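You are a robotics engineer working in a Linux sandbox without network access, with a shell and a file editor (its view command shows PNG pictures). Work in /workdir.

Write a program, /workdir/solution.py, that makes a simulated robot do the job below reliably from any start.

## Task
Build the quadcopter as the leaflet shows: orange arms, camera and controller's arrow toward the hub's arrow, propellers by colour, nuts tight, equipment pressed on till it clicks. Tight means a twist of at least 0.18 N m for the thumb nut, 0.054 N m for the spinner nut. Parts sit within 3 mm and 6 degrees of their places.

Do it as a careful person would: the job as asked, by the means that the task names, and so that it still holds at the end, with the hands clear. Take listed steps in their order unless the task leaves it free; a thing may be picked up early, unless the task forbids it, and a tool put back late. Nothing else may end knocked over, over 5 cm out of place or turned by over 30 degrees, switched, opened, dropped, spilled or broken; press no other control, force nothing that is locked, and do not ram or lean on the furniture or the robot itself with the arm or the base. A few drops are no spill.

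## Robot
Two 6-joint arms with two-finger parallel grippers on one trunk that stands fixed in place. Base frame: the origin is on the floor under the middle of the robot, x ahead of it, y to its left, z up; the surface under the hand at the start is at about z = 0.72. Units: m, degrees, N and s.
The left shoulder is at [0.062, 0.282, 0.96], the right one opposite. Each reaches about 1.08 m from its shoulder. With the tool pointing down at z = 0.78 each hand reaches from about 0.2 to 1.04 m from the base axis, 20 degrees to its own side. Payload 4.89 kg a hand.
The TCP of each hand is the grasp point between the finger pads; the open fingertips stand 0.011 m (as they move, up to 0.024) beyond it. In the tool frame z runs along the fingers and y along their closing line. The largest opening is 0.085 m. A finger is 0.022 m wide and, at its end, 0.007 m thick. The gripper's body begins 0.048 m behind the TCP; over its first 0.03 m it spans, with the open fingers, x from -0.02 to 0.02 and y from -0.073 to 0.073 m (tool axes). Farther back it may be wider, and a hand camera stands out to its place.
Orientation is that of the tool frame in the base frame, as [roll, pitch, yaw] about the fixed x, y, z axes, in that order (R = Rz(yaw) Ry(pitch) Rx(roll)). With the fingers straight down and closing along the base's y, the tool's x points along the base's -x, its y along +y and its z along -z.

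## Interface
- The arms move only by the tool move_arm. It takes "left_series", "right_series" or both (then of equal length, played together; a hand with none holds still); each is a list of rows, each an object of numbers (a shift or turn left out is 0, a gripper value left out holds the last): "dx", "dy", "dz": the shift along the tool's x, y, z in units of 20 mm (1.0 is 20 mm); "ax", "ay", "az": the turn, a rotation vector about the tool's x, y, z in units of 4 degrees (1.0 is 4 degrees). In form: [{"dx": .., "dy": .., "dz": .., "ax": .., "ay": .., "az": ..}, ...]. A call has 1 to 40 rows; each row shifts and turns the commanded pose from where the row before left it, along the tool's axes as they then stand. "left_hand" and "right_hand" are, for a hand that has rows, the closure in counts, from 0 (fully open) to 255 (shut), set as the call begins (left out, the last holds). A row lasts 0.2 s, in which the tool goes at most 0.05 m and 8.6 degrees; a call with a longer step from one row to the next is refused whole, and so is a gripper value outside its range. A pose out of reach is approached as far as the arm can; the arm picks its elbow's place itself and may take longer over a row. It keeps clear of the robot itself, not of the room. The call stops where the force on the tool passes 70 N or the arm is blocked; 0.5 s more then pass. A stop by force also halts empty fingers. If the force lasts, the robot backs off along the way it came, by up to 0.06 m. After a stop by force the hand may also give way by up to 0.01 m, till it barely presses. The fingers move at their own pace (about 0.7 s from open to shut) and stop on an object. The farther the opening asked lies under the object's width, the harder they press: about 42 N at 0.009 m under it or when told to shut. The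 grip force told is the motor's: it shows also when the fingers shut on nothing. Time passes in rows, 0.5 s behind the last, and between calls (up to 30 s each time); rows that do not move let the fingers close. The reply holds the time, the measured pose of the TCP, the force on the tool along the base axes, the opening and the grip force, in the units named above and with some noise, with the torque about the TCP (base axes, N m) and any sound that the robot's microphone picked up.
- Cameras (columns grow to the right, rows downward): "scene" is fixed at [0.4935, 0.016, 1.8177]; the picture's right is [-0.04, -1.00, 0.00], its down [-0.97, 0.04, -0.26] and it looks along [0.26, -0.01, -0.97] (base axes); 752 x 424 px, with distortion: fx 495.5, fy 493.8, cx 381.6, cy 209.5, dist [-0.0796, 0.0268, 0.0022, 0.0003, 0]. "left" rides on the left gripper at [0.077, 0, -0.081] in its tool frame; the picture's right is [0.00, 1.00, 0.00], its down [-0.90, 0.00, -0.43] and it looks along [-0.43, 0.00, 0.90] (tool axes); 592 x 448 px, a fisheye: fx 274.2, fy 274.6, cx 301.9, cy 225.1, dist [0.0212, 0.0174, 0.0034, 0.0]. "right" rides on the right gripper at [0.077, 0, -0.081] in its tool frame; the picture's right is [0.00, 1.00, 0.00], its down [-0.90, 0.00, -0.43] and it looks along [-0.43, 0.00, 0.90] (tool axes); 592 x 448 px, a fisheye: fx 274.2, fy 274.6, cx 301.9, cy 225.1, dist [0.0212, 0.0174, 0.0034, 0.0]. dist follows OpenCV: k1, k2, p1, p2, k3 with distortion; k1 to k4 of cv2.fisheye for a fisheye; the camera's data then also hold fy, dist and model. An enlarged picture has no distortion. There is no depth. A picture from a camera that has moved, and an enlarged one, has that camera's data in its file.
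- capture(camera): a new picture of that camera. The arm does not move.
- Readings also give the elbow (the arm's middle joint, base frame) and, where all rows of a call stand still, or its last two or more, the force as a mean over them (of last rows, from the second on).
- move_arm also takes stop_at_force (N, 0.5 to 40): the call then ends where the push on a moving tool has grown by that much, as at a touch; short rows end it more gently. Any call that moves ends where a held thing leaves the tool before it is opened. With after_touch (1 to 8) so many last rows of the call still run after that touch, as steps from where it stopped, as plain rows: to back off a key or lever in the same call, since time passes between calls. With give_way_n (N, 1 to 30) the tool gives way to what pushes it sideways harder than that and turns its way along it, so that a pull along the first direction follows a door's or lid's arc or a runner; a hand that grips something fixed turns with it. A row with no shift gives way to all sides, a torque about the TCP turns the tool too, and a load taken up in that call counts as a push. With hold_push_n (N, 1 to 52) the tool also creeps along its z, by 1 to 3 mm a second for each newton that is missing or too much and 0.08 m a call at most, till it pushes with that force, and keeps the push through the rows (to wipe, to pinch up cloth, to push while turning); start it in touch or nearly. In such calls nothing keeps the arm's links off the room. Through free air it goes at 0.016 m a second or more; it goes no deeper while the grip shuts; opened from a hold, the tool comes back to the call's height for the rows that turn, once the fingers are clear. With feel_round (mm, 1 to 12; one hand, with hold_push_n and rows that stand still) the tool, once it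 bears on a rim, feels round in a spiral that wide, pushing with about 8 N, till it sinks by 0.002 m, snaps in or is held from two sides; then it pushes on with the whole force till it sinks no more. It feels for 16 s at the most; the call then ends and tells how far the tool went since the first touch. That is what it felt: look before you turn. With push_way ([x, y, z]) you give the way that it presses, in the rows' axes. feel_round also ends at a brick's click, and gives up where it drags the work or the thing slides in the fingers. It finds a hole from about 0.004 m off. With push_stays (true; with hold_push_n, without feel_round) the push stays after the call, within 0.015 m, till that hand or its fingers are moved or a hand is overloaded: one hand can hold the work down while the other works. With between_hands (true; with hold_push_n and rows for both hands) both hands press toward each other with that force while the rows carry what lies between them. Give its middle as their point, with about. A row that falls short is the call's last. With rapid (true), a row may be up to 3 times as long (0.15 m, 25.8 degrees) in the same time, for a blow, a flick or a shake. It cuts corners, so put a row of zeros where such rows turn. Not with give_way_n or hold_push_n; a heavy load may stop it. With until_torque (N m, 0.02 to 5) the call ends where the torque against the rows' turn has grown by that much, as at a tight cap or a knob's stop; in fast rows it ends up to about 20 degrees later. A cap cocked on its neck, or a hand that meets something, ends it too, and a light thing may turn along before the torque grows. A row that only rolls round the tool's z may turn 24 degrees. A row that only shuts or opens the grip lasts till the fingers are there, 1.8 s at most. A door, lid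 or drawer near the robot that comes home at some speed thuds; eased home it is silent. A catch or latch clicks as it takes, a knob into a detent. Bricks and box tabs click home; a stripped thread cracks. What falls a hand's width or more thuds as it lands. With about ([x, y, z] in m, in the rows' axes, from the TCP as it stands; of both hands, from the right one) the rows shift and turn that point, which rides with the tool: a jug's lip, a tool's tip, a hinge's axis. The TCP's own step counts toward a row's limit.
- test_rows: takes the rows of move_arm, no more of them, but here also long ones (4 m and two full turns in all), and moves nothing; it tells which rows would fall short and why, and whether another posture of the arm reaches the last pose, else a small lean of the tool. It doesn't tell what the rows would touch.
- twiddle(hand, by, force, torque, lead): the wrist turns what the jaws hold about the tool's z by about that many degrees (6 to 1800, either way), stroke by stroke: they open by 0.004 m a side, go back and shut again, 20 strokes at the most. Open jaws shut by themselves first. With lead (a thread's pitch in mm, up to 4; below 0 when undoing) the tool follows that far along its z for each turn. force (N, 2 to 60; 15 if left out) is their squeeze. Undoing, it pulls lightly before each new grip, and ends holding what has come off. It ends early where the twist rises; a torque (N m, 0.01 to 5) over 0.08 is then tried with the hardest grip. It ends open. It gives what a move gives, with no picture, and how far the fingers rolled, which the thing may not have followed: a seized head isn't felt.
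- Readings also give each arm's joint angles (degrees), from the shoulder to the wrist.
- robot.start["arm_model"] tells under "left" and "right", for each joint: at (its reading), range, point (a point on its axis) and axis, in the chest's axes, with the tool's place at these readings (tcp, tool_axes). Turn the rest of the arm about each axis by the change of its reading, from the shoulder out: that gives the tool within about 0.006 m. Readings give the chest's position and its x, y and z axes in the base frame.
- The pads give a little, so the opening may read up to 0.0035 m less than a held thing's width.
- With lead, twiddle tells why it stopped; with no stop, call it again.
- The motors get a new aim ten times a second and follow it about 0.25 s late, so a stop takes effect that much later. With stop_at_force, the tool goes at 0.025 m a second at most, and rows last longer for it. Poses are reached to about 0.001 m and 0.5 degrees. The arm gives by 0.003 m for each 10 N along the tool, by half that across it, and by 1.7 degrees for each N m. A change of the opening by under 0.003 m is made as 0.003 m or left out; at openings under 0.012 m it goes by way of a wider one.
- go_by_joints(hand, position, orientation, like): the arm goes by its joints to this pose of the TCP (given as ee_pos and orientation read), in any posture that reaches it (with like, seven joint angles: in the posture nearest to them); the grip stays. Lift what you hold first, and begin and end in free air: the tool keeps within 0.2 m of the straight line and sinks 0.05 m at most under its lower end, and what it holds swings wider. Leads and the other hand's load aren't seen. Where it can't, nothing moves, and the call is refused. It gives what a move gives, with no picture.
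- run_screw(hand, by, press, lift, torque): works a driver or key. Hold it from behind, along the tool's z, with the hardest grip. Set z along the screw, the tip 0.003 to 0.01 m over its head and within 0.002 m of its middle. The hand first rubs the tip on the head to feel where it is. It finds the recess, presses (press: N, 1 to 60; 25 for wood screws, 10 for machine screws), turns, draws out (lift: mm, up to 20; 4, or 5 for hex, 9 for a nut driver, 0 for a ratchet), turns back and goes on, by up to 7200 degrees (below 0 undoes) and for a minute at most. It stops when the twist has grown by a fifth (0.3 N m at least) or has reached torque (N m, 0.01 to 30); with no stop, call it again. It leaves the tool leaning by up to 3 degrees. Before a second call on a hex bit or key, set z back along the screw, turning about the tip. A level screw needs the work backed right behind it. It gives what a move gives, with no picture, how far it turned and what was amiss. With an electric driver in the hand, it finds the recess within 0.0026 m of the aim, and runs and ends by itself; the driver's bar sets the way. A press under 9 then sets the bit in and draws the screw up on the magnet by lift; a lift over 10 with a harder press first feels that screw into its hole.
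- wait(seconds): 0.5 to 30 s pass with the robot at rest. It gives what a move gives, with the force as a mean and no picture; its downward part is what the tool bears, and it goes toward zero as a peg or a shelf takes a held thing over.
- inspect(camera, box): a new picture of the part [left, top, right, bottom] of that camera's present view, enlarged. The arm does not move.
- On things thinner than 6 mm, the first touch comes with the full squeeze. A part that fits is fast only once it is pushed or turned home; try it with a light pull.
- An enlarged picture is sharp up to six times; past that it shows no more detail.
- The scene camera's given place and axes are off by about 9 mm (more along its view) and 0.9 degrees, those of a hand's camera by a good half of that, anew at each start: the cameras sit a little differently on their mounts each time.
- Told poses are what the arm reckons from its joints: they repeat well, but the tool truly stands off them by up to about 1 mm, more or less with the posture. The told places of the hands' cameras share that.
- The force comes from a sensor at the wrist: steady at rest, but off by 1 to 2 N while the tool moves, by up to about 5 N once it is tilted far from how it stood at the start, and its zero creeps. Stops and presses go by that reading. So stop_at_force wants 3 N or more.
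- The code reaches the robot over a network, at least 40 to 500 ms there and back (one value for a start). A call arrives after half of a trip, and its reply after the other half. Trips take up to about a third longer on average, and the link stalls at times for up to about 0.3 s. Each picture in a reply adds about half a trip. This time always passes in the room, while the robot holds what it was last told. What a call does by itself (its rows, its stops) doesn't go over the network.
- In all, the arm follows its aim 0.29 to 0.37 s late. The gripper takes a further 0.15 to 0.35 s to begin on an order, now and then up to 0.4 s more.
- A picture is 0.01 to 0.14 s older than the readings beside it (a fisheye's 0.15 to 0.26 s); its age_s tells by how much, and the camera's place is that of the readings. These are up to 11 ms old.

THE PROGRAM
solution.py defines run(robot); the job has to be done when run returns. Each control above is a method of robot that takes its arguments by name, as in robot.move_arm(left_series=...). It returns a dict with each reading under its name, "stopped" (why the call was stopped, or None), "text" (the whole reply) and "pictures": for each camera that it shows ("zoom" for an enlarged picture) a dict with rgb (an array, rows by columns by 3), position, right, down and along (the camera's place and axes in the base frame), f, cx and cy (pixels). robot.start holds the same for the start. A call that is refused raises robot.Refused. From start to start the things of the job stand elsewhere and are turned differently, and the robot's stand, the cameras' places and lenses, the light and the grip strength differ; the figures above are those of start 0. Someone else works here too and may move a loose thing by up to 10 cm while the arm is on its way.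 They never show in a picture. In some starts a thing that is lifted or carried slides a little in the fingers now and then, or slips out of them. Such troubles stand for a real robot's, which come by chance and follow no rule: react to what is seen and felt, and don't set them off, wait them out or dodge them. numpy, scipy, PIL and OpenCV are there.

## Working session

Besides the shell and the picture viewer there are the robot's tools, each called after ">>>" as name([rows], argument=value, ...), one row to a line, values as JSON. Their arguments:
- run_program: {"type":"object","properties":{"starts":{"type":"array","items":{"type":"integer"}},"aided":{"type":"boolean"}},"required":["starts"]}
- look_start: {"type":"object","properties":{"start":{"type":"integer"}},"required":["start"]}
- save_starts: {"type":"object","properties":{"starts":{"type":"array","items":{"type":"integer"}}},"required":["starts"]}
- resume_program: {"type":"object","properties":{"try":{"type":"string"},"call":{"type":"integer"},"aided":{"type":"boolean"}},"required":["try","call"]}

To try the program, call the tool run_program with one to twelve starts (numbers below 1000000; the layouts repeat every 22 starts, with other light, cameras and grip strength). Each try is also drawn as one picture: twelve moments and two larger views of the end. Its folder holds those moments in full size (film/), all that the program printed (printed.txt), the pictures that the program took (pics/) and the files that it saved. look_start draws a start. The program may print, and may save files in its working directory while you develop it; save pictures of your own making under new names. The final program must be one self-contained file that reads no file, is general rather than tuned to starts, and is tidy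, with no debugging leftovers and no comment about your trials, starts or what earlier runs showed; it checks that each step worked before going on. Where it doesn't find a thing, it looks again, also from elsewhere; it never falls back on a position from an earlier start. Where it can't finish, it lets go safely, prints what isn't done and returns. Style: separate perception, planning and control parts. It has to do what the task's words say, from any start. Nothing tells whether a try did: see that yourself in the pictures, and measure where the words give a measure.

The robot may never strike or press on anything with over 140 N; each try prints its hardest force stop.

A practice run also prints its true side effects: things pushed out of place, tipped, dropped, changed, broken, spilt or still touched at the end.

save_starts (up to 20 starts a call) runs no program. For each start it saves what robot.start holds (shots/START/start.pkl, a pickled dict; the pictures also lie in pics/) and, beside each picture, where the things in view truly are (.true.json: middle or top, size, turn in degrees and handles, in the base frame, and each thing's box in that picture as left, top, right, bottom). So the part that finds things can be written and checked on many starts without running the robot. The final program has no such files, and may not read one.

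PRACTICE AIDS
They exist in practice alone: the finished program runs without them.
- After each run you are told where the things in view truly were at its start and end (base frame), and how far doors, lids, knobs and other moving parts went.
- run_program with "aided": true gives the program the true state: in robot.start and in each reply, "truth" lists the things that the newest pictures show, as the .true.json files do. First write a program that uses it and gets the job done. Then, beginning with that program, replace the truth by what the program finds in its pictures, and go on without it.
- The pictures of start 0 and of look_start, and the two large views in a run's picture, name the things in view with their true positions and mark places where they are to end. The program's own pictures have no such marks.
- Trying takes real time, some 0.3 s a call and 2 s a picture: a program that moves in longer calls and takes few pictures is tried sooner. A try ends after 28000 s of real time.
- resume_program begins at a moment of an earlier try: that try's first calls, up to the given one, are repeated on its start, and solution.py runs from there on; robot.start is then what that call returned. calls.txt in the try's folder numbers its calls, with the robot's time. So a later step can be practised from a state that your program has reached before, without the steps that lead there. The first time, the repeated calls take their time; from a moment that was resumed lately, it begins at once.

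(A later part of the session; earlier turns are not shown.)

```bash
cd /workdir; cat runs/017_start1/log.txt | cut -c1-170
```

```text
  25   32    stock True missing ['camera'] cpu17
  35   79    mount 5 [1.1 -1.7 -2.7] [0.4 0.3 0.1] q0.62 tr [-0.8 -1.6 1.0] y-0 t0/0
  46  111    mount 5 [1.1 1.9 7.2] [-0.3 -0.1 -0.1] q0.61 tr [-0.1 -0.4 0.7] y-0 t0/0
  46  111    stock True missing [] cpu10
  46  111 STEP 0 hub cpu 34
  51  142    identify black arm #3 q0.68 at [599.3 36.2 704.2] moved [-0.2 0.2 0.5] tr [-1.1 -0.7 0.5] y0 t11/11 cpu3
  51  142   TAKE black arm right [62.0 0.0 18.0] lean 11/11 skew 0 open 34 to [518.5 -211.1 703.2] t11
  54  156    take blackarm #4 q0.66 [-0.2 0.0 -0.0] [-0.0 0.0 0.2] tr [-1.3 -0.7 0.5] y0 t11/11
  57  163    shut 18.2 F [-0.7 0.7 1.2]
  58  164    missed [0.6 0.0 0.6]
  60  168    sight_held blackarm #5 q0.70 [-0.7 -0.0 0.4] [0.3 0.7 -0.1] tr [-0.4 -0.9 0.2] y0 t10/10
  62  172    lower from [0.3 0.2 15.1] to [0.8 0.3 0.4] touch F [-0.1 0.7 1.6]
  68  187    identify hub #6 q0.59 at [879.0 -162.7 720.0] moved [0.7 0.5 0.1] tr [0.0 -0.7 0.5] y-0 t0/0 cpu1
  68  187   TAKE hub right [0.0 0.0 30.0] lean 0/0 skew 0 open 22 to [590.0 60.0 720.0] t0
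  70  194    take hub #7 q0.72 [-0.4 -0.1 0.0] [-0.0 -0.0 0.0] tr [-0.4 -0.7 0.5] y-0 t0/0
  73  200    shut 5.6 F [-1.3 0.2 1.1]
  74  202    missed [-0.1 0.0 -0.1]
  76  210    sight_held hub #8 q0.71 [0.4 -0.1 0.2] [-0.0 0.0 0.1] tr [-0.1 -0.4 -0.2] y0 t0/0
  78  215    lower from [-0.2 0.3 14.7] to [0.3 0.4 -0.0] touch F [0.1 0.1 1.5]
  85  232    identify hub #9 q0.65 at [589.9 60.2 720.0] moved [-0.1 0.2 0.0] tr [-0.1 -0.8 0.5] y-0 t0/0 cpu1
  85  232 DONE 0
  85  232 STEP 1 orange arm cpu 49
  89  241    identify orange arm #10 q0.71 at [707.1 212.9 703.6] moved [0.0 0.6 0.2] tr [-0.0 -1.4 -0.3] y-0 t10/11 cpu3
  89  241   TAKE orange arm left [62.0 0.0 14.0] lean 10/0 skew 0 open 34 to [609.6 40.3 720.0] t0
  91  248    take orangearm #11 q0.71 [0.4 -0.2 0.0] [-0.0 -0.0 -0.1] tr [0.3 -1.5 -0.3] y-1 t10/11
  94  254    shut 18.2 F [0.1 -0.8 0.3]
  95  256    missed [-0.1 0.0 -0.7]
  97  260    sight_held orangearm #12 q0.73 [0.1 -0.3 -0.1] [-0.0 -0.6 -0.1] tr [-0.7 -0.6 0.5] y-1 t0/0
  97  260    sight_anchors hub #13 q0.63 [0.1 -0.1 0.1] [-0.0 -0.0 -0.1] tr [-0.0 -0.9 0.6] y-0 t0/0
  99  263    sight_held orangearm #14 q0.73 [0.0 0.0 -0.1] [-0.0 0.3 0.0] tr [-0.2 -1.2 0.4] y-1 t0/1
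  99  263    sight_anchors hub #15 q0.67 [-0.2 -0.3 0.0] [-0.0 -0.0 0.1] tr [-0.2 -1.2 0.6] y-0 t0/0
 101  267    lower from [-0.2 -0.2 12.6] to [0.1 -0.2 0.3] touch F [0.4 -0.9 0.4]
 105  274    sight_anchors hub #16 q0.62 [-0.0 0.0 0.1] [-0.0 -0.0 -0.0] tr [-0.2 -1.1 0.7] y-0 t0/0
 105  274    confirm orangearm #17 q0.74 [-0.0 -0.4 0.1] [0.1 0.1 0.1] tr [-1.0 -1.3 0.8] y-0 t0/0
 105  274 DONE 1
 105  274 STEP 2 black arm cpu 54
 110  286    identify black arm #18 q0.71 at [519.5 -210.6 703.3] moved [0.8 0.6 0.2] tr [-0.2 -0.4 -0.3] y0 t11/11 cpu3
 110  286   TAKE black arm right [62.0 0.0 14.0] lean 11/0 skew 0 open 34 to [570.1 79.8 720.2] t0
 112  294    take blackarm #19 q0.70 [-0.2 -0.4 -0.0] [0.0 0.0 -0.1] tr [-0.3 -0.7 -0.3] y-0 t11/11
 115  301    shut 18.2 F [-0.1 -0.2 0.6]
 116  303    missed [0.1 0.0 -0.3]
 118  310    sight_held blackarm #20 q0.66 [-0.1 -0.1 0.0] [-0.0 0.1 0.1] tr [0.4 -0.6 0.4] y1 t0/0
 118  310    sight_anchors hub #21 q0.66 [0.8 1.1 -0.4] [0.0 0.0 0.2] tr [0.5 -0.0 0.3] y-0 t0/0
 120  312    sight_held blackarm #22 q0.69 [0.0 -0.0 -0.1] [0.0 -0.4 0.0] tr [0.5 -0.6 -0.0] y-0 t0/0
 120  312    sight_anchors hub #23 q0.70 [0.0 -0.0 0.0] [0.0 0.0 0.0] tr [0.5 -0.0 0.4] y0 t0/0
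 122  316    lower from [0.6 -0.2 13.5] to [0.5 0.7 0.6] touch F [-0.4 -0.1 1.1]
 126  323    sight_anchors hub #24 q0.56 [-0.1 0.1 -0.0] [0.0 -0.0 -0.1] tr [0.5 0.1 0.3] y-0 t0/0
 126  323    confirm blackarm #25 q0.70 [0.2 0.4 0.1] [-0.0 0.1 0.1] tr [0.3 0.1 0.5] y-0 t0/0
 126  323 DONE 2
 126  323 STEP 3 orange arm cpu 58
 130  330    identify orange arm #26 q0.75 at [818.7 6.4 703.7] moved [0.4 0.8 0.0] tr [0.1 -0.0 0.1] y-0 t11/11 cpu3
 130  330   TAKE orange arm left [62.0 0.0 14.0] lean 11/0 skew 0 open 34 to [570.6 41.4 719.8] t0
 133  346    take orangearm #27 q0.71 [-0.3 -0.8 -0.0] [-0.0 0.0 -0.3] tr [-0.2 -0.8 0.1] y-0 t11/11
 136  352    shut 18.2 F [0.6 -0.6 -0.1]
 137  354    missed [-0.3 0.0 -0.3]
 139  362    sight_held orangearm #28 q0.74 [-0.1 -0.2 -0.0] [-0.0 0.1 -0.1] tr [-0.1 -0.5 0.6] y0 t0/0
 139  362    sight_anchors hub #29 q0.59 [-0.6 -1.1 0.1] [-0.0 -0.0 -0.4] tr [-0.2 -1.0 0.5] y-1 t0/0
 141  364    sight_held orangearm #30 q0.77 [-0.0 0.1 -0.1] [-0.0 0.1 -0.1] tr [0.1 -0.1 0.4] y0 t0/0
 141  364    sight_anchors hub #31 q0.63 [-0.0 0.0 -0.0] [-0.0 -0.0 0.0] tr [-0.2 -0.9 0.5] y-0 t0/0
 143  368    lower from [0.4 -0.1 13.7] to [0.4 -0.1 0.9] touch F [1.2 -1.1 0.1]
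 147  375    sight_anchors hub #32 q0.62 [-0.2 0.0 0.0] [-0.0 -0.0 0.0] tr [-0.4 -0.9 0.5] y-0 t0/0
 147  375    confirm orangearm #33 q0.73 [0.5 0.1 0.1] [0.0 -0.1 -0.3] tr [-0.9 -0.9 0.6] y0 t0/0
 147  375 DONE 3
 147  375 STEP 4 black arm cpu 62
 151  383    identify black arm #34 q0.70 at [801.7 331.5 704.0] moved [-0.4 0.2 1.6] tr [0.2 -1.2 0.4] y0 t11/11 cpu2
 151  383   TAKE black arm left [62.0 0.0 14.0] lean 11/0 skew 0 open 34 to [609.5 79.7 720.0] t0
 153  392    take blackarm #35 q0.67 [0.4 0.2 -0.0] [0.0 -0.0 -0.0] tr [0.6 -1.0 0.4] y0 t11/11
 156  399    shut 18.2 F [2.1 -0.6 -0.1]
 157  401    missed [-0.2 0.0 0.2]
 159  408    sight_held blackarm #36 q0.66 [-0.0 -0.1 0.1] [0.2 0.4 0.2] tr [-0.4 -1.2 1.1] y-0 t1/1
 159  408    sight_anchors hub #37 q0.56 [0.2 0.4 0.2] [0.0 0.0 0.1] tr [-0.2 -0.5 0.7] y-0 t0/0
 161  411    sight_held blackarm #38 q0.70 [-0.0 0.0 0.1] [-0.0 -0.1 0.0] tr [-0.6 -0.6 0.3] y-0 t0/0
 161  411    sight_anchors hub #39 q0.64 [0.1 -0.2 -0.2] [0.0 0.0 -0.0] tr [-0.1 -0.7 0.5] y-0 t0/0
 163  415    lower from [-0.5 -0.2 13.2] to [-0.1 -0.1 0.7] touch F [1.8 -0.9 0.0]
 167  422    sight_anchors hub #40 q0.48 [-0.0 0.0 0.0] [0.0 -0.0 -0.1] tr [-0.1 -0.6 0.5] y-0 t0/0
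 167  422    confirm blackarm #41 q0.68 [-0.1 0.3 0.1] [-0.1 -0.1 0.3] tr [-0.3 -1.3 0.6] y-0 t0/0
 167  422 DONE 4
 167  422 STEP 5 top deck cpu 66
 171  430    identify top deck #42 q0.65 at [991.2 318.5 729.0] moved [2.0 1.2 -0.6] tr [-0.2 -1.2 0.9] y-0 t10/9 cpu3
 171  430   TAKE top deck left [78.0 0.0 -1.0] lean 10/0 skew 0 open 64 to [589.9 60.4 749.0] t0
 173  437    take topdeck #43 q0.72 [-0.1 0.1 -0.0] [-0.0 -0.0 -0.0] tr [-0.3 -1.1 0.9] y-0 t10/9
 176  443    shut 47.9 F [1.5 -1.0 0.1]
 177  445    missed [0.5 0.0 0.3]
 180  455    sight_held topdeck #44 q0.63 [-0.2 -0.6 0.9] [0.3 0.2 -0.3] tr [0.1 -1.4 0.1] y-0 t0/0
 180  455    sight_anchors build #45 q0.70 [0.1 -0.3 0.2] [-0.0 -0.0 -0.0] 
 182  458    sight_held topdeck #46 q0.62 [0.0 0.1 0.1] [0.1 -0.0 -0.0] tr [-0.6 -1.3 0.3] y-1 t0/0
 182  458    sight_anchors build #47 q0.74 [-0.3 -0.2 0.2] [-0.0 -0.0 -0.0] 
 184  463    lower from [0.8 -0.2 22.4] to [-0.8 0.1 -0.1] touch F [0.8 -0.9 0.7]
 188  469    sight_anchors build #48 q0.69 [0.1 0.3 -0.3] [-0.0 -0.0 0.1] 
 188  469    confirm topdeck #49 q0.70 [-0.7 0.0 0.1] [-0.0 -0.0 -0.1] tr [0.1 -0.8 0.2] y-1 t0/0
 188  469 DONE 5
 188  469 STEP 6 thumb nut cpu 71
 192  478    identify thumb nut #50 q0.52 at [949.4 -49.1 720.0] moved [0.0 0.2 -0.0] tr [-0.6 -1.1 0.4] y0 t0/0 cpu1
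 192  478   TAKE thumb nut right [0.5 0.1 4.1] lean 15/15 skew 0 open 42 to [590.0 -150.0 720.0] t0
 195  492    take thumbnut #51 q0.50 [1.2 1.2 -0.0] [0.0 -0.0 -3.0] tr [0.6 0.0 0.4] y0 t0/0
 198  499    shut 24.1 F [-1.0 0.2 0.8]
 199  501    missed [0.2 0.0 0.2]
 201  506    sight_held thumbnut #52 q0.56 [-0.3 -0.0 -0.0] [0.1 -0.5 -0.0] tr [0.9 -0.2 -0.4] y0 t1/0
 203  510    lower from [-0.0 -0.4 15.5] to [0.4 -0.1 -0.2] touch F [0.3 -0.7 0.8]
 209  522    identify thumb nut #53 q0.56 at [589.5 -150.2 720.0] moved [-0.5 -0.2 0.0] tr [0.5 -0.2 0.4] y0 t0/0 cpu1
 209  522   TAKE thumb nut right [0.0 0.0 5.0] lean 0/0 skew 0 open 42 to [589.0 60.2 753.3] t0
 211  528    take thumbnut #54 q0.52 [0.2 -0.2 -0.0] [0.0 -0.0 0.1] tr [0.7 -0.4 0.4] y0 t0/0
 214  534    shut 24.1 F [-0.9 0.0 0.5]
 215  536    missed [0.6 0.0 0.7]
 217  540    sight_held thumbnut #55 q0.70 [0.1 -0.1 0.1] [-0.0 -0.2 -0.0] tr [0.4 0.1 0.2] y0 t0/1
 217  540    sight_anchors topdeck #56 q0.68 [0.6 0.7 0.0] [0.0 0.0 0.2] tr [0.7 -0.2 0.2] y-0 t0/0
 219  542    sight_held thumbnut #57 q0.66 [-0.0 0.0 0.1] [0.0 -0.0 -0.0] tr [0.3 0.2 0.1] y0 t0/1
 219  542    sight_anchors topdeck #58 q0.65 [-0.0 0.0 -0.2] [0.0 0.0 -0.0] tr [0.6 -0.1 0.1] y-0 t0/0
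 221  546    lower from [0.1 0.1 15.6] to [0.3 0.0 5.6] touch F [-0.8 -0.3 0.5]
 222  598    twiddle (720, 1.0, 0.23) 720.0 [-1.2 -0.1 -1.6] F [-0.4 0.3 0.2]
 224  652    twiddle (720, 1.0, 0.23) 720.0 [0.0 0.4 -1.7] F [-0.4 0.6 -0.7]
 226  707    twiddle (720, 1.0, 0.23) 720.0 [-0.6 0.9 -1.6] F [-0.4 0.2 -0.1]
 228  722    STOPPED twiddle the twist at the wrist rose to the torque asked for
 228  722    twiddle (720, 1.0, 0.23) 8.0 [0.1 0.0 0.1] F [-0.6 -0.2 0.0]
 231  727    sight_anchors topdeck #59 q0.67 [-0.2 0.3 0.0] [0.0 0.0 -2.4] tr [0.4 0.2 0.1] y0 t0/0
 231  727    confirm thumbnut #60 q0.70 [0.4 -0.1 -0.0] [0.0 -0.1 3.6] tr [0.5 0.1 0.6] y0 t0/0
 231  727 DONE 6
 231  727 END cpu 76 mem 390 MB
```

```bash
cd /workdir; ls; wc -l src/*.py dev/*.py
```

```text
dev
pics
runs
shots
solution.py
src
start0
v
   224 src/a_geometry.py
   104 src/b_parts.py
   140 src/bb_kinds.py
   277 src/c_view.py
   318 src/d_find.py
   107 src/dd_bench.py
    74 src/e_linkage.py
   344 src/f_plan.py
   135 src/g_hand.py
   378 src/h_build.py
    15 dev/core.py
    19 dev/fit2.py
    35 dev/fit3.py
    24 dev/fit4.py
    79 dev/fitdims.py
   106 dev/harness.py
    44 dev/kin0.py
    59 dev/lib.py
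    66 dev/models.py
    21 dev/mont.py
    22 dev/off.py
   102 dev/phys.py
    12 dev/t1.py
    27 dev/t2.py
    43 dev/t3.py
    15 dev/t4.py
    26 dev/t5.py
    10 dev/t6.py
     7 dev/t7.py
     6 dev/t8.py
  2839 total
```

```bash
cd /workdir; cat src/h_build.py
```

```text
# ======================================================================================
# Control: looking, and moving parts about
# ======================================================================================

SURVEY = ((0.50, 0.33, 0), (0.74, 0.36, 0), (0.82, 0.36, 22), (0.76, 0.10, 8), (0.52, 0.08, 0))


class Handler:
    """Works with one hand at a time, while the other waits at its home."""

    def __init__(self, robot):
        self.hands = {side: Hand(robot, side) for side in SIDES}
        self.linkages = {side: hand.linkage for side, hand in self.hands.items()}
        self.bench, self.site, self.lost, self.surveys, self.bad_grips = Bench(), None, True, 0, []
        for hand, other in itertools.permutations(self.hands.values()):
            hand.linkage.keep_off = np.vstack([other.linkage.solve(other.home)[2][0], other.home[:3, 3]])

    def terrain(self, *without):
        return Terrain(self.bench.bodies(*without), self.bench.leftovers)

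    def travel(self, hand, goal, opening=None):
        """Takes a hand, with what it holds, round all obstacles to a pose."""
        terrain, wide = self.terrain(hand.hold and hand.hold.thing), max(hand.opening, opening or 0)
        load = carry(hand.hold.pose, load_points(hand.hold.thing.kind)) if hand.hold else np.zeros((0, 3))
        for stops in ([hand.pose, goal], [hand.pose, shift(0.1, -0.3 * hand.home[1, 3], -0.05) @ hand.home, goal]):
            paths = [plan_path(hand.linkage, terrain, A, B, wide, load) for A, B in zip(stops, stops[1:])]
            if all(path is not None for path in paths):
                return hand.follow(np.concatenate(paths), opening)
        raise Setback(f'there is no free way for the {hand.side} hand')

    def park(self, hand):
        if hand.is_at(hand.home):
            return
        if hand.pose[2, 3] > 0.95 and self.bench.leaflet is None:
            hand.move(hand.home, opening=WIDEST)
        else:
            self.travel(hand, hand.home, WIDEST)

    def engage(self, side):
        """The hand that is to work, once the other is out of its way."""
        self.park(next(hand for hand in self.hands.values() if hand.side != side))
        return self.hands[side]

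    def survey(self):
        """Looks the whole table over with both hands' cameras, from other places each time."""
        offset = np.array([-0.02, 0.04, -0.02]) * (self.surveys % 3)
        self.surveys += 1
        views = {side: [] for side in SIDES}
        for side, sign in zip(SIDES, (1, -1)):
            hand = self.engage(side)
            self.park(hand)
            for x, y, lean in SURVEY:
                hand.move(shift(([x, y, 1.0] + offset) * [1, sign, 1]) @ turn(Y, -lean) @ DOWN, opening=WIDEST)
                views[side].append(hand.look_round())
            hand.move(hand.home)
        if not self.bench.take_stock(sum(views.values(), [])):
            raise Setback('the leaflet or the build is not to be seen', lost=True)
        fresh = [side for side in SIDES if self.hands[side].mount is CAMERA_MOUNT]
        for side in fresh:
            self.calibrate(self.engage(side))
            for view in views[side]:
                view.camera = view.tool @ self.hands[side].mount
        if fresh:
            self.bench.take_stock(sum(views.values(), []))
        self.lost = False

    def calibrate(self, hand):
        """Finds where a hand's camera truly sits, by looking at the hub from several sides."""
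        hub = next((thing for thing in self.bench.loose if thing.kind is HUB), None)
        if hub is None:
            raise Setback('the hub is not to be seen', lost=True)
        views = []
        for tool in varied_views(hand.linkage, self.terrain(), hub.middle, 0.21, hand.joints, 5, turning=0.8)[0]:
            self.travel(hand, tool, WIDEST)
            views.append(hand.look_at(hub.middle, 75 * MM))
        mount, T, fit = fit_mount(views, HUB.shape, hub.pose) if len(views) > 2 else (None, None, 0)
        if fit < 0.45:
            raise Setback(f'the {hand.side} camera does not show the hub as it should', lost=True)
        hand.mount, hub.pose = mount, T

    def examine(self, thing):
        """Finds how a part lies from two close pictures; a part that is not there is struck off."""
        terrain, radius = self.terrain(), thing.kind.shape.radius + 15 * MM
        above = np.r_[thing.middle[:2], TABLE + terrain.near[cell_of(thing.middle)] + 2 * MM]
        plans = {side: varied_views(hand.linkage, terrain, above, 0.15 + radius / 2, hand.joints, 2, turning=0)
                 for side, hand in self.hands.items()}
        hand, views = self.engage(min(plans, key=lambda side: plans[side][1])), []
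        for tool in plans[hand.side][0]:
            self.travel(hand, tool, WIDEST)
            views.append(hand.look_at(thing.middle, radius))
        T, fit = identify(views, thing.kind, thing.pose, self.bench.bodies(thing)) if views else (None, 0)
        if fit < SEEN:
            self.bench.loose.remove(thing)
            self.bench.mistaken.append((thing.kind, thing.middle))
        else:
            self.bench.learn(thing, T)

    def plan(self, thing, goals, costs, seating=False, askew=False):
        """A transfer of a part to one of the goals, unlike those that have failed; or None."""
        terrain = self.terrain(thing)
        options = (transfer for transfer in transfers(thing, goals, costs, self.linkages, terrain, seating, askew)
                   if not any(is_near(transfer.tool_for(thing.pose), tool, 6 * MM, 20) for tool in self.bad_grips))
        return first_workable(thing, options, self.linkages, terrain, {side: hand.home for side, hand in self.hands.items()})

    def neighbours(self, thing):
        """The other loose parts with their gaps to a part, the nearest first."""
        distances = distance_to(footprint(*thing.body))
        gaps = [(distances[cell_of(carry(other.pose, other.kind.shape.wire))].min(), other)
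                for other in self.bench.loose if other is not thing]
        return sorted(gaps, key=lambda pair: pair[0])

    def size_up(self, thing):
        """Makes sure how a part and those close to it lie."""
        for other in [other for gap, other in self.neighbours(thing) if gap < 30 * MM] + [thing]:
            if not other.examined:
                self.examine(other)
        if not thing.examined:
            raise Setback(f'the {thing.kind.name} is not where it was seen', lost=True)

    def take(self, thing, transfer):
        """Picks a part up.  Gives the hand that holds it."""
        hand, kind = self.engage(transfer.side), thing.kind
        self.travel(hand, backed(transfer.tool_for(thing.pose), LOOK_BACK), transfer.opening)
        view = hand.look_at(thing.middle, kind.shape.radius + 8 * MM)
        slack = (2 * MM, 2 * MM, 0.05 * MM, 0.05, 0.05, 2)
        T, fit = track([view], kind.shape, thing.pose, slack, self.bench.bodies(thing), 4 * MM, 3)
        thing.examined = False
        if fit < SEEN:
            raise Setback(f'the {kind.name} is not where it was seen')
        thing.pose, tool = T, transfer.tool_for(T)
        hand.move(backed(tool, 35 * MM), step=15 * MM)
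        if hand.feel(tool, step=5 * MM, force=6) > 2.5 * MM:
            self.bad_grips.append(tool)
            hand.back_off()
            raise Setback(f'the fingers met something on their way to the {kind.name}')
        missed = (inverse(tool) @ hand.pose)[:3, 3] * [1, 0, 1]
        hand.set_fingers(0)
        if not transfer.width - 4.5 * MM < hand.opening < (transfer.opening if transfer.skew else transfer.width + 2 * MM):
            self.bad_grips.append(tool)
            hand.set_fingers(transfer.opening)
            hand.back_off()
            raise Setback(f'the fingers did not close on the {kind.name} as they should')
        hand.hold = Hold(thing, shift(-missed) @ inverse(transfer.grip), max(transfer.width, hand.opening))
        hand.move(shift(0, 0, LIFT) @ hand.pose, step=10 * MM)
        return hand

    def sight_held(self, hand, view):
        """Corrects the pose of a held part by a picture.  Tells whether it still sits as it was taken."""
        hold, shape = hand.hold, hand.hold.thing.kind.shape
        others, T = self.bench.bodies(hold.thing), hand.pose @ hold.pose
        found, fit = track([view], shape, T, (2 * MM, 0.7 * MM, 0.3 * MM, 0.7, 1.5, 0.7), others, 3 * MM, frame=hand.pose)
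        slide = hold.pose @ inverse(T) @ found @ inverse(hold.pose)
        pads = tip_reach(hold.width) * Z
        if fit > SEEN:
            hold.pose = slide @ hold.pose
        return fit > SEEN and length(carry(slide, pads) - pads) < 2 * MM and length(rotation_vector(slide)) < 4

    def set_down(self, hand, goal):
        """Puts a held part on the table."""
        hold, shape = hand.hold, hand.hold.thing.kind.shape
        self.travel(hand, shift(0, 0, LIFT) @ goal @ inverse(hold.pose))
        self.sight_held(hand, hand.look_at(carry(goal, shape.middle) + LIFT * Z, shape.radius + 8 * MM))
        tool = goal @ inverse(hold.pose)
        hand.move(shift(0, 0, 15 * MM) @ tool, step=10 * MM)
        hand.lower(tool)
        hold.thing.pose = goal
        hand.release()
        hand.back_off()

    def free_spots(self, thing):
        occupied = self.bench.leftovers > 0
        for body in self.bench.bodies(thing) + ([] if self.site is None else [(whole_shape(), self.site)]):
            occupied = occupied | footprint(*body)
        return free_spots(occupied, self.bench.table, thing.kind.shape.radius, self.site[:3, 3])

    def relocate(self, thing, rests, facing, askew):
        """Moves a part to a free spot, where it is to lie in one of some ways.  Tells whether that can be done."""
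        spots = self.free_spots(thing)
        transfer = rests and spots and self.plan(thing, *resting_goals(thing, rests, spots, facing), askew=askew)
        if transfer:
            self.set_down(self.take(thing, transfer), transfer.goal)
        return bool(transfer)

    def stage(self, thing, facing=None, make_room=True):
        """Moves a part to where it is easier to take: upright if that can be, else more so, else as it lies."""
        self.size_up(thing)
        rests = thing.kind.rests
        better = [rest for rest in rests[1:] if tilt_of(rest) < tilt_of(thing.pose) - 30]
        same = min(rests, key=lambda rest: abs(tilt_of(rest) - tilt_of(thing.pose)))
        choices = ((rests[:1], False), (better, False), ([same], True))
        if any(self.relocate(thing, choice, facing, askew) for choice, askew in choices):
            return
        near = [other for gap, other in self.neighbours(thing) if gap < 60 * MM]
        if not (make_room and near):
            raise Setback(f'there is no way to take the {thing.kind.name}', lost=True)
        self.stage(near[0], make_room=False)

    def put_away(self, hand):
        """Sets a held part down on a free spot, turning it as little as can be."""
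        thing, T = hand.hold.thing, hand.pose @ hand.hold.pose
        rests = [rest @ twin for rest in thing.kind.rests for twin in thing.kind.twins()]
        rest = min(rests, key=lambda rest: angle_between(rest[2, :3], T[2, :3]))
        goals, costs = resting_goals(thing, [rest], self.free_spots(thing), None)
        tools, terrain = goals @ inverse(hand.hold.pose), self.terrain(thing)
        joints, spare = terrain.postures(hand.linkage, tools)
        costs = costs + strain(joints, spare) + abs(joints - hand.joints).max(1) / 60 + lean_cost(tools) + 100 * (spare < 3)
        self.set_down(hand, goals[costs.argmin()])


# ======================================================================================
# Control: the building steps
# ======================================================================================

class Builder(Handler):
    def choose(self, kind):
        """The loose part of a kind that lies best."""
        things = [thing for thing in self.bench.loose if thing.kind is kind]
        if not things:
            raise Setback(f'no {kind.name} is to be seen', lost=True)
        middle = np.zeros(3) if self.site is None else self.site[:3, 3]
        return min(things, key=lambda thing: length(thing.middle - middle))

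    def clear_site(self):
        """Chooses where to build, and takes away what lies there."""
        hub = self.choose(HUB)
        others = [thing for thing in self.bench.loose if thing is not hub]
        if self.site is None:
            fixed = (self.bench.leftovers > 0) | footprint(LEAFLET, self.bench.leaflet)
            self.site = choose_site(fixed, others, self.bench.table, self.linkages)
        distances = distance_to(footprint(whole_shape(), self.site))
        for _ in range(3 * len(others)):
            in_way = [thing for thing in self.bench.loose if thing is not hub
                      and distances[footprint(*thing.body)].min() < 22 * MM]
            if not in_way:
                break
            self.stage(in_way[0])

    def build_in(self, step):
        """Does one step of the leaflet and checks it."""
        if step.carrier is None:
            self.clear_site()
        thing = self.choose(step.kind)
        for _ in range(5):
            self.size_up(thing)
            frame = self.bench.part(step.carrier).pose if step.carrier else self.site
            seats = frame @ step.seat @ np.array(step.kind.twins())
            transfer = self.plan(thing, seats, np.zeros(len(seats)), seating=True)
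            if transfer:
                break
            self.stage(thing, bearing(seats[0, :3, 0]))
        else:
            raise Setback(f'there is no way to put the {step.kind.name} on', lost=True)
        hand = self.take(thing, transfer)
        if step.carrier is None:
            self.set_down(hand, self.site)
            self.size_up(thing)
            if tilt_of(thing.pose) > 3 or length(thing.middle[:2] - self.site[:2, 3]) > 10 * MM:
                raise Setback('the hub does not stand where it was put')
        else:
            seat = inverse(frame) @ transfer.goal
            self.seat(hand, step, seat)
            self.confirm(hand, thing, step, seat)
        self.bench.loose.remove(thing)
        self.bench.built.append(thing)
        self.bench.mistaken, self.bad_grips, thing.step = [], [], step

    def aim(self, hand, step, seat, gap, reach):
        """Looks at the held part and its seat from a gap above it.  Gives the tool's pose with the part seated."""
        hold, carrier = hand.hold, self.bench.part(step.carrier)
        focus = step.kind.shape.middle * Z
        view = hand.look_at([carry(hand.pose @ hold.pose, focus), carry(carrier.pose @ seat, focus)], step.kind.focus + gap / 3)
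        firm = self.sight_held(hand, view)
        if not self.bench.sight_anchors(view, step, [(step.kind.shape, hand.pose @ hold.pose)], reach):
            raise Setback('the build is not where it was', lost=True)
        if not firm:
            raise Setback(f'the {step.kind.name} has slid in the fingers')
        return carrier.pose @ seat @ inverse(hold.pose)

    def seat(self, hand, step, seat):
        """Puts the held part on its seat, makes it fast and lets go."""
        kind, thing, carrier = step.kind, hand.hold.thing, self.bench.part(step.carrier)
        touch = kind.thread[1] if kind.thread else 0.8 * MM if kind.snaps else 0.0
        self.travel(hand, shift(0, 0, kind.hover + LIFT) @ carrier.pose @ seat @ inverse(hand.hold.pose))
        tool = self.aim(hand, step, seat, kind.hover + LIFT, 7 * MM)
        for offset in (0, MM, -MM):
            hand.feel(shift(0, 0, kind.hover + 3 * MM) @ tool, step=5 * MM, force=6)
            tool = self.aim(hand, step, seat, kind.hover, 2.5 * MM) @ shift(offset, 0, 0)
            hand.move(shift(0, 0, kind.hover) @ tool)
            if hand.lower(tool) - touch < (1.6 * MM if kind.snaps else 2.5 * MM):
                break
            hand.move(shift(0, 0, kind.hover) @ hand.pose, step=5 * MM)
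        else:
            raise Setback(f'the {kind.name} does not go onto its seat')
        thing.pose = carrier.pose @ seat
        if kind.thread:
            self.screw_on(hand, kind)
        elif kind.snaps:
            self.snap_on(hand, thing)
        else:
            hand.release()
        hand.back_off()

    def snap_on(self, hand, thing):
        """Presses a part home in the grip; if it slides there before it clicks, with the shut fingertips."""
        clicked = hand.press(26)
        hand.release()
        if not clicked:
            top = thing.kind.shape.from_above(thing.pose, CELL)[0][:, 2].max()
            over = shift(0, 0, top + tip_reach(0) - hand.pose[2, 3]) @ hand.pose
            hand.move(shift(0, 0, 12 * MM) @ over, step=10 * MM)
            hand.set_fingers(0)
            hand.lower(over)
            if not hand.press(45):
                print(f'No click was heard from the {thing.kind.name}, though it was pressed hard.')

    def screw_on(self, hand, kind):
        """Runs a nut down its thread and tightens it."""
        (pitch, engaged, torque), hold, start = kind.thread, hand.hold, hand.pose
        needed, turned, hand.hold = 360 * engaged / (pitch * MM), 0.0, None
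        while turned < needed + 1080:
            turned += hand.twiddle(720, pitch, torque)
            if hand.stopped:
                break
            hand.move(shift(0, 0, -engaged * min(turned / needed, 1)) @ start)
        if hand.stopped and turned > needed - 540:
            return
        hand.twiddle(-min(turned + 360, 1800), pitch, torque)
        hand.set_fingers(0)
        hand.hold = hold
        hand.move(shift(0, 0, kind.hover + LIFT) @ start, step=5 * MM)
        raise Setback(f'the {kind.name} did not run down its thread')

    def confirm(self, hand, thing, step, seat):
        """Checks by a picture that a part sits in its place."""
        kind, carrier = step.kind, self.bench.part(step.carrier)
        hand.set_fingers(WIDEST)
        view = hand.look_at(thing.middle, max(kind.shape.radius, 35 * MM) + 15 * MM)
        self.bench.sight_anchors(view, step, [thing.body], 3 * MM)
        thing.pose, fit = track([view], kind.shape, carrier.pose @ seat, (2 * MM, 2 * MM, 0.4 * MM, 0.4, 0.4, 4),
                                self.bench.bodies(thing), 3 * MM, 6)
        off = inverse(carrier.pose @ seat) @ thing.pose
        if fit < SEEN or length(off[:2, 3]) > 2.5 * MM or (step.number < 8 and kind.fold and abs(bearing(off[:3, 0])) > 5):
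            raise Setback(f'the {kind.name} does not sit in its place')

    def let_go(self):
        """Leaves nothing in the hands."""
        for hand in self.hands.values():
            if hand.hold:
                self.put_away(hand)

    def work(self):
        """Goes through the leaflet.  Gives the steps that are not done."""
        for step in STEPS[len(self.bench.built):]:
            for _ in range(8):
                try:
                    self.let_go()
                    if self.lost:
                        self.survey()
                    self.build_in(step)
                    break
                except Setback as setback:
                    self.lost |= setback.lost
                    print(f'Step {step.number}: {setback}.')
            else:
                break
        return STEPS[len(self.bench.built):]


def run(robot):
    builder = Builder(robot)
    undone = builder.work()
    builder.let_go()
    for hand in builder.hands.values():
        builder.park(hand)
    if undone:
        print('Not done: ' + ', '.join(f'{step.kind.name} (step {step.number})' for step in undone) + '.')
```

```bash
cd /workdir; cat src/g_hand.py; cat src/bb_kinds.py
```

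```text
# ======================================================================================
# Control: one hand with its camera
# ======================================================================================

STIFFNESS = 3000.0


class Setback(Exception):
    """Something did not go as planned.  lost: what is known of the bench no longer holds."""

    def __init__(self, what, lost=False):
        super().__init__(what)
        self.lost = lost


@dataclasses.dataclass
class Hold:
    """A held thing, its pose in the tool frame, and its width between the pads."""
    thing: Thing
    pose: np.ndarray
    width: float


class Hand:
    def __init__(self, robot, side):
        self.robot, self.side, self.linkage = robot, side, Linkage(robot.start, side)
        self.home = shift(0.45, 0.42 if side == 'left' else -0.42, 1.0) @ DOWN
        self.lens = View(robot.start['pictures'][side], np.eye(4), np.eye(4))
        self.mount, self.hold = CAMERA_MOUNT, None
        self.read(robot.start)

    def read(self, reply):
        def value(name):
            return np.array(reply[f'{self.side}_{name}'], float)

        self.pose = pose(Rotation.from_euler('xyz', value('orientation'), degrees=True).as_matrix(), value('ee_pos'))
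        self.force, self.joints = value('ft_force'), np.delete(value('joint angles'), 2)
        self.opening, self.stopped, self.text = float(value('width')), reply['stopped'], reply['text']

    def play(self, rows, opening=None, **options):
        if opening is not None:
            options[f'{self.side}_hand'] = int(np.clip(round(255 * (1 - opening / WIDEST)), 0, 255))
        for k in range(0, len(rows), 40):
            self.read(self.robot.move_arm(**{f'{self.side}_series': rows[k:k + 40]}, **options))
            if self.hold and self.opening < 0.45 * self.hold.width:
                name, self.hold = self.hold.thing.kind.name, None
                raise Setback(f'the {name} slipped out of the fingers', lost=True)
            if self.stopped:
                break

    def rows(self, goals, step):
        """Rows that lead in straight legs from the present pose through the goals."""
        rows, at = [], self.pose
        for goal in goals:
            gap = inverse(at) @ goal
            count = int(np.ceil(max(length(gap[:3, 3]) / step, length(rotation_vector(gap)) / 8, 1e-6)))
            poses = [between(at, goal, k / count) for k in range(count + 1)]
            for A, B in zip(poses, poses[1:]):
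                values = np.r_[(inverse(A) @ B)[:3, 3] / 0.02, rotation_vector(inverse(A) @ B) / 4]
                rows.append(dict(zip(('dx', 'dy', 'dz', 'ax', 'ay', 'az'), map(float, values))))
            at = goal
        return rows + [{}] * 2

    def is_at(self, goal):
        return is_near(self.pose, goal, 4 * MM, 3)

    def move(self, *goals, step=45 * MM, opening=None):
        self.play(self.rows(goals, step), opening)
        if self.stopped or not self.is_at(goals[-1]):
            raise Setback(f'the {self.side} hand did not get where it should', lost=bool(self.stopped))

    def follow(self, path, opening=None):
        """Runs along a path of close poses: in long rows where it is straight, in short ones at its ends."""
        kept = [self.pose]
        for k, (T, following) in enumerate(zip(path, path[1:])):
            gap = inverse(kept[-1]) @ following
            bend = angle_between(T[:3, 3] - kept[-1][:3, 3], following[:3, 3] - T[:3, 3])
            if not 1 < k < len(path) - 4 or bend > 10 or length(gap[:3, 3]) > 45 * MM or length(rotation_vector(gap)) > 8:
                kept.append(T)
        self.move(*kept[1:], path[-1], opening=opening)

    def feel(self, goal, step=2 * MM, force=5):
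        """Moves toward a pose until it touches something.  Gives how far short of it the hand stopped."""
        self.play(self.rows([goal], step), stop_at_force=force)
        return length(self.pose[:3, 3] - goal[:3, 3])

    def lower(self, goal):
        """Goes down onto a pose and a little beyond, until it touches.  Gives the height over the pose."""
        self.feel(shift(0, 0, -4 * MM) @ goal)
        return self.pose[2, 3] - goal[2, 3]

    def press(self, limit):
        """Pushes along the fingers till a click is heard or the force is reached, then eases off.  Tells of the click."""
        rest, push, clicked = self.force, 0.0, False
        for _ in range(int(limit / STIFFNESS / MM) + 7):
            self.play([dict(dz=MM / 0.02), {}, {}])
            push = (rest - self.force) @ self.pose[:3, 2]
            clicked = any(line.startswith('heard') and ('snap' in line or 'click' in line) for line in self.text.splitlines())
            if clicked or push > limit:
                break
        self.play([dict(dz=-max(push, 0) / STIFFNESS / 0.02), {}])
        return clicked

    def twiddle(self, degrees, pitch, torque):
        """Turns what is between the jaws.  Gives how far it was turned."""
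        self.read(self.robot.twiddle(hand=self.side, by=degrees, force=15, torque=torque, lead=pitch * np.sign(degrees)))
        return next((abs(float(line.split(':')[1])) for line in self.text.splitlines() if line.startswith('fingers rolled')), 0)

    def set_fingers(self, opening):
        self.play([{}] * 4, opening)

    def release(self):
        width, self.hold = self.hold.width, None
        self.set_fingers(width + RELEASE_OPENING)

    def back_off(self):
        self.move(backed(self.pose, 20 * MM), backed(self.pose, LOOK_BACK), step=15 * MM)

    def view(self, reply):
        picture = next(iter(reply['pictures'].values()))
        return View(picture, self.pose, self.mount, [(finger_shape(round(self.opening / MM)), self.pose)])

    def look_round(self):
        return self.view(self.robot.capture(camera=self.side))

    def look_at(self, centres, radius):
        """An enlarged picture that holds balls of a radius round some points."""
        centres = carry(inverse(self.pose @ self.mount), np.reshape(centres, (-1, 3)))
        pixels = self.lens.project(np.vstack([centres + radius * way for way in (X, -X, Y, -Y)]))
        middle = np.clip((pixels.min(0) + pixels.max(0)) / 2, 60, self.lens.size - 60)
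        half = np.clip(np.ptp(pixels, axis=0).max() / 2, 30, 190)
        box = np.r_[np.maximum(middle - half, 0), np.minimum(middle + half, self.lens.size)]
        return self.view(self.robot.inspect(camera=self.side, box=[int(edge) for edge in box]))


# ======================================================================================
# The job: kinds of parts, how each is taken, and the leaflet's steps
# ======================================================================================

TABLE = 0.72
ROUND = range(0, 360, 15)


@dataclasses.dataclass
class Pinch:
    """A line on a part that the pads close on.  The frame's z runs along it and its y across the jaws."""
    frame: np.ndarray
    half: float
    width: float
    seat_depths: tuple = ()
    rank: float = 2.0


def pinches(width, low, high, bearings=(0, 180), x=0.0, tips=(), rank=0.0):
    """Pinches on an upright line; the hand's camera lies toward the bearing.

    tips: the heights of the fingertips at which the part can be put on, best first.  rank: a cost for taking it there.
    """
    middle = (low + high) / 2
    return [Pinch(shift(x * MM, 0, middle * MM) @ turn(Z, b), (high - low) / 2 * MM, width * MM,
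                  tuple((middle - tip) * MM for tip in tips), rank) for b in bearings]


def end_pinches(height, half):
    """Pinches from a part's underside to its top."""
    return [Pinch(shift(0, 0, height / 2 * MM) @ turn(Y, b) @ turn(X, 90), half * MM, height * MM) for b in (0, 180)]


@dataclasses.dataclass(eq=False)
class Kind:
    """A kind of part.

    fold: how many turns about z look alike (0: round).  hover: the gap over the seat for aiming.
    focus: the radius of what is looked at for that.  lean: how far the hand may lean as it puts the part on.
    thread: the pitch in millimetres, the length of engagement, and the torque to tighten it with.
    propped: poses on the wooden rests.
    """
    name: str
    shape: Shape
    fold: int
    pinches: list
    hover: float
    focus: float = 30 * MM
    lean: float = 0.0
    snaps: bool = False
    thread: tuple = ()
    propped: tuple = ()

    def rests(self):
        """The ways it can lie on the table, each centred on the origin; the most upright comes first."""
        solids, points = self.shape.solids, self.shape.points
        centre = np.average([s.centroid for s in solids], 0, [s.volume for s in solids])
        planes = ConvexHull(points - centre).equations
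        downs, heights = planes[:, :3], -planes[:, 3]
        stable = ((downs * heights[:, None]) @ downs.T - heights).max(1) < 1e-5
        stable &= (heights < 1.8 * heights.min() + 2 * MM) | (downs[:, 2] < -0.97)
        kept = []
        for down in downs[stable][np.argsort(heights[stable])]:
            down = down if self.fold else np.array([length(down[:2]), 0, down[2]])
            twins = [carry(turn(Z, 360 * k / max(self.fold, 1)), down) for k in range(max(self.fold, 1))]
            if all(angle_between(twin, other) > 25 for twin in twins for other in kept):
                kept.append(down)
        turns = [swing(down, -Z) for down in sorted(kept, key=lambda down: down[2])]
        return [shift(*-carry(R, self.shape.middle)[:2], -carry(R, points)[:, 2].min()) @ R for R in turns]

    def twins(self):
        return [turn(Z, a) for a in (np.arange(self.fold) * 360 / self.fold if self.fold else ROUND)]


def arm_kind(name, colour):
    beam = [pinch for rank, x in enumerate((62, 68, 52))
            for pinch in pinches(18, 19, 29, (180,), x, (14, 18, 22), rank) + pinches(18, 19, 29, (0,), x, rank=rank)]
    return Kind(name, arm_shape(colour), 1, beam + pinches(25.8, 33, 47, ROUND, 97, rank=3), 13 * MM, 50 * MM,
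                lean=30, propped=(shift(-50.5 * MM, 0, 0),))


def deck_kind():
    tongues = [pinch for x, b, rank in ((-64, 0, 0), (64, 180, 0), (-76, 0, 1), (78, 180, 1))
               for pinch in pinches(48, 0, 4.1, (b,), x, (-1, 0.4, 1.4), rank) + pinches(48, 0, 4.1, (b + 180,), x, rank=rank)]
    on_holder = (shift(7 * MM, 0, 12 * MM),) + tuple(shift(7 * MM, 0, 11 * MM) @ turn(Y, a) for a in (-6, 6))
    return Kind('top deck', deck_shape(), 1, tongues, 22 * MM, 80 * MM, lean=40, propped=on_holder)


def propeller_kind(colour, twist):
    return Kind(f'{colour} propeller', propeller_shape(colour, twist), 2, pinches(14.8, 0, 10.9, tips=(1.5,)), 24 * MM)


HUB = Kind('hub', hub_shape(), 1, pinches(5.8, 31, 45, ROUND, tips=(30, 34)), 10 * MM, 65 * MM, lean=30)
ORANGE_ARM, BLACK_ARM, DECK = arm_kind('orange arm', 'orange'), arm_kind('black arm', 'dark'), deck_kind()
THUMB_NUT = Kind('thumb nut', thumb_nut_shape(), 0, pinches(25.5, 0, 12, ROUND, tips=(5,)) + end_pinches(12.8, 10),
                 16 * MM, thread=(1.0, 5.7 * MM, 0.23))
CAMERA = Kind('camera', camera_shape(), 1, pinches(22, 0, 20, tips=(6,)) + pinches(28.8, 7, 18, (90, 270), 5.4)
              + end_pinches(21.8, 8), 7 * MM, snaps=True)
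BATTERY = Kind('battery', battery_shape(), 2, pinches(30, 0, 20, tips=(6,)) + pinches(56, 0, 20, (90, 270))
               + end_pinches(21.8, 13), 7 * MM, 40 * MM, snaps=True)
CONTROLLER = Kind('controller', controller_shape(), 1, pinches(28, 0, 13, tips=(4.5,)) + pinches(28, 0, 13, (90, 270))
                  + end_pinches(14.8, 12), 7 * MM, snaps=True)
CANOPY = Kind('canopy', canopy_shape(), 2, pinches(43.8, 0, 20, tips=(5,)), 20 * MM, 55 * MM, snaps=True)
MAST = Kind('mast', mast_shape(), 0, pinches(31, 39.8, 48.7, ROUND, tips=(38,)) + pinches(20.6, 0, 13.7, ROUND, rank=2)
            + end_pinches(51.9, 9), 15 * MM, snaps=True)
GREEN_PROPELLER, WHITE_PROPELLER = propeller_kind('green', -0.3), propeller_kind('white', 0.3)
SPINNER = Kind('spinner nut', spinner_shape(), 0, pinches(18, 0, 11, ROUND, tips=(2,)) + end_pinches(21.3, 3),
               12 * MM, thread=(0.8, 4.85 * MM, 0.11))


@dataclasses.dataclass(eq=False)
class Step:
    """One part's place in the frame of the part that carries it; number is the leaflet's."""
    number: int
    kind: Kind
    carrier: 'Step' = None
    seat: np.ndarray = dataclasses.field(default_factory=pose)

    @property
    def on_hub(self):
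        return self.carrier.on_hub @ self.seat if self.carrier else self.seat


def leaflet_steps():
    hub = Step(1, HUB)
    arms = [Step(2, ORANGE_ARM if abs(a) < 90 else BLACK_ARM, hub, turn(Z, a) @ shift(28 * MM, 0, 0))
            for a in (45, -135, -45, 135)]
    deck = Step(3, DECK, hub, shift(0, 0, 29 * MM))
    on_deck = [Step(number, kind, deck, shift(x * MM, 0, 4.1 * MM)) for number, kind, x in (
        (4, THUMB_NUT, 0), (5, CAMERA, 81), (5, BATTERY, -52.5), (5, CONTROLLER, 44), (6, CANOPY, 23), (7, MAST, -98))]
    propellers = [Step(8, kind, arm, shift(97 * MM, 0, 51.1 * MM) @ turn(Z, 90))
                  for arm, kind in zip(arms, 2 * [GREEN_PROPELLER] + 2 * [WHITE_PROPELLER])]
    spinners = [Step(9, SPINNER, arm, shift(97 * MM, 0, 62 * MM)) for arm in arms]
    return [hub, *arms, deck, *on_deck, *propellers, *spinners]


STEPS = leaflet_steps()
```

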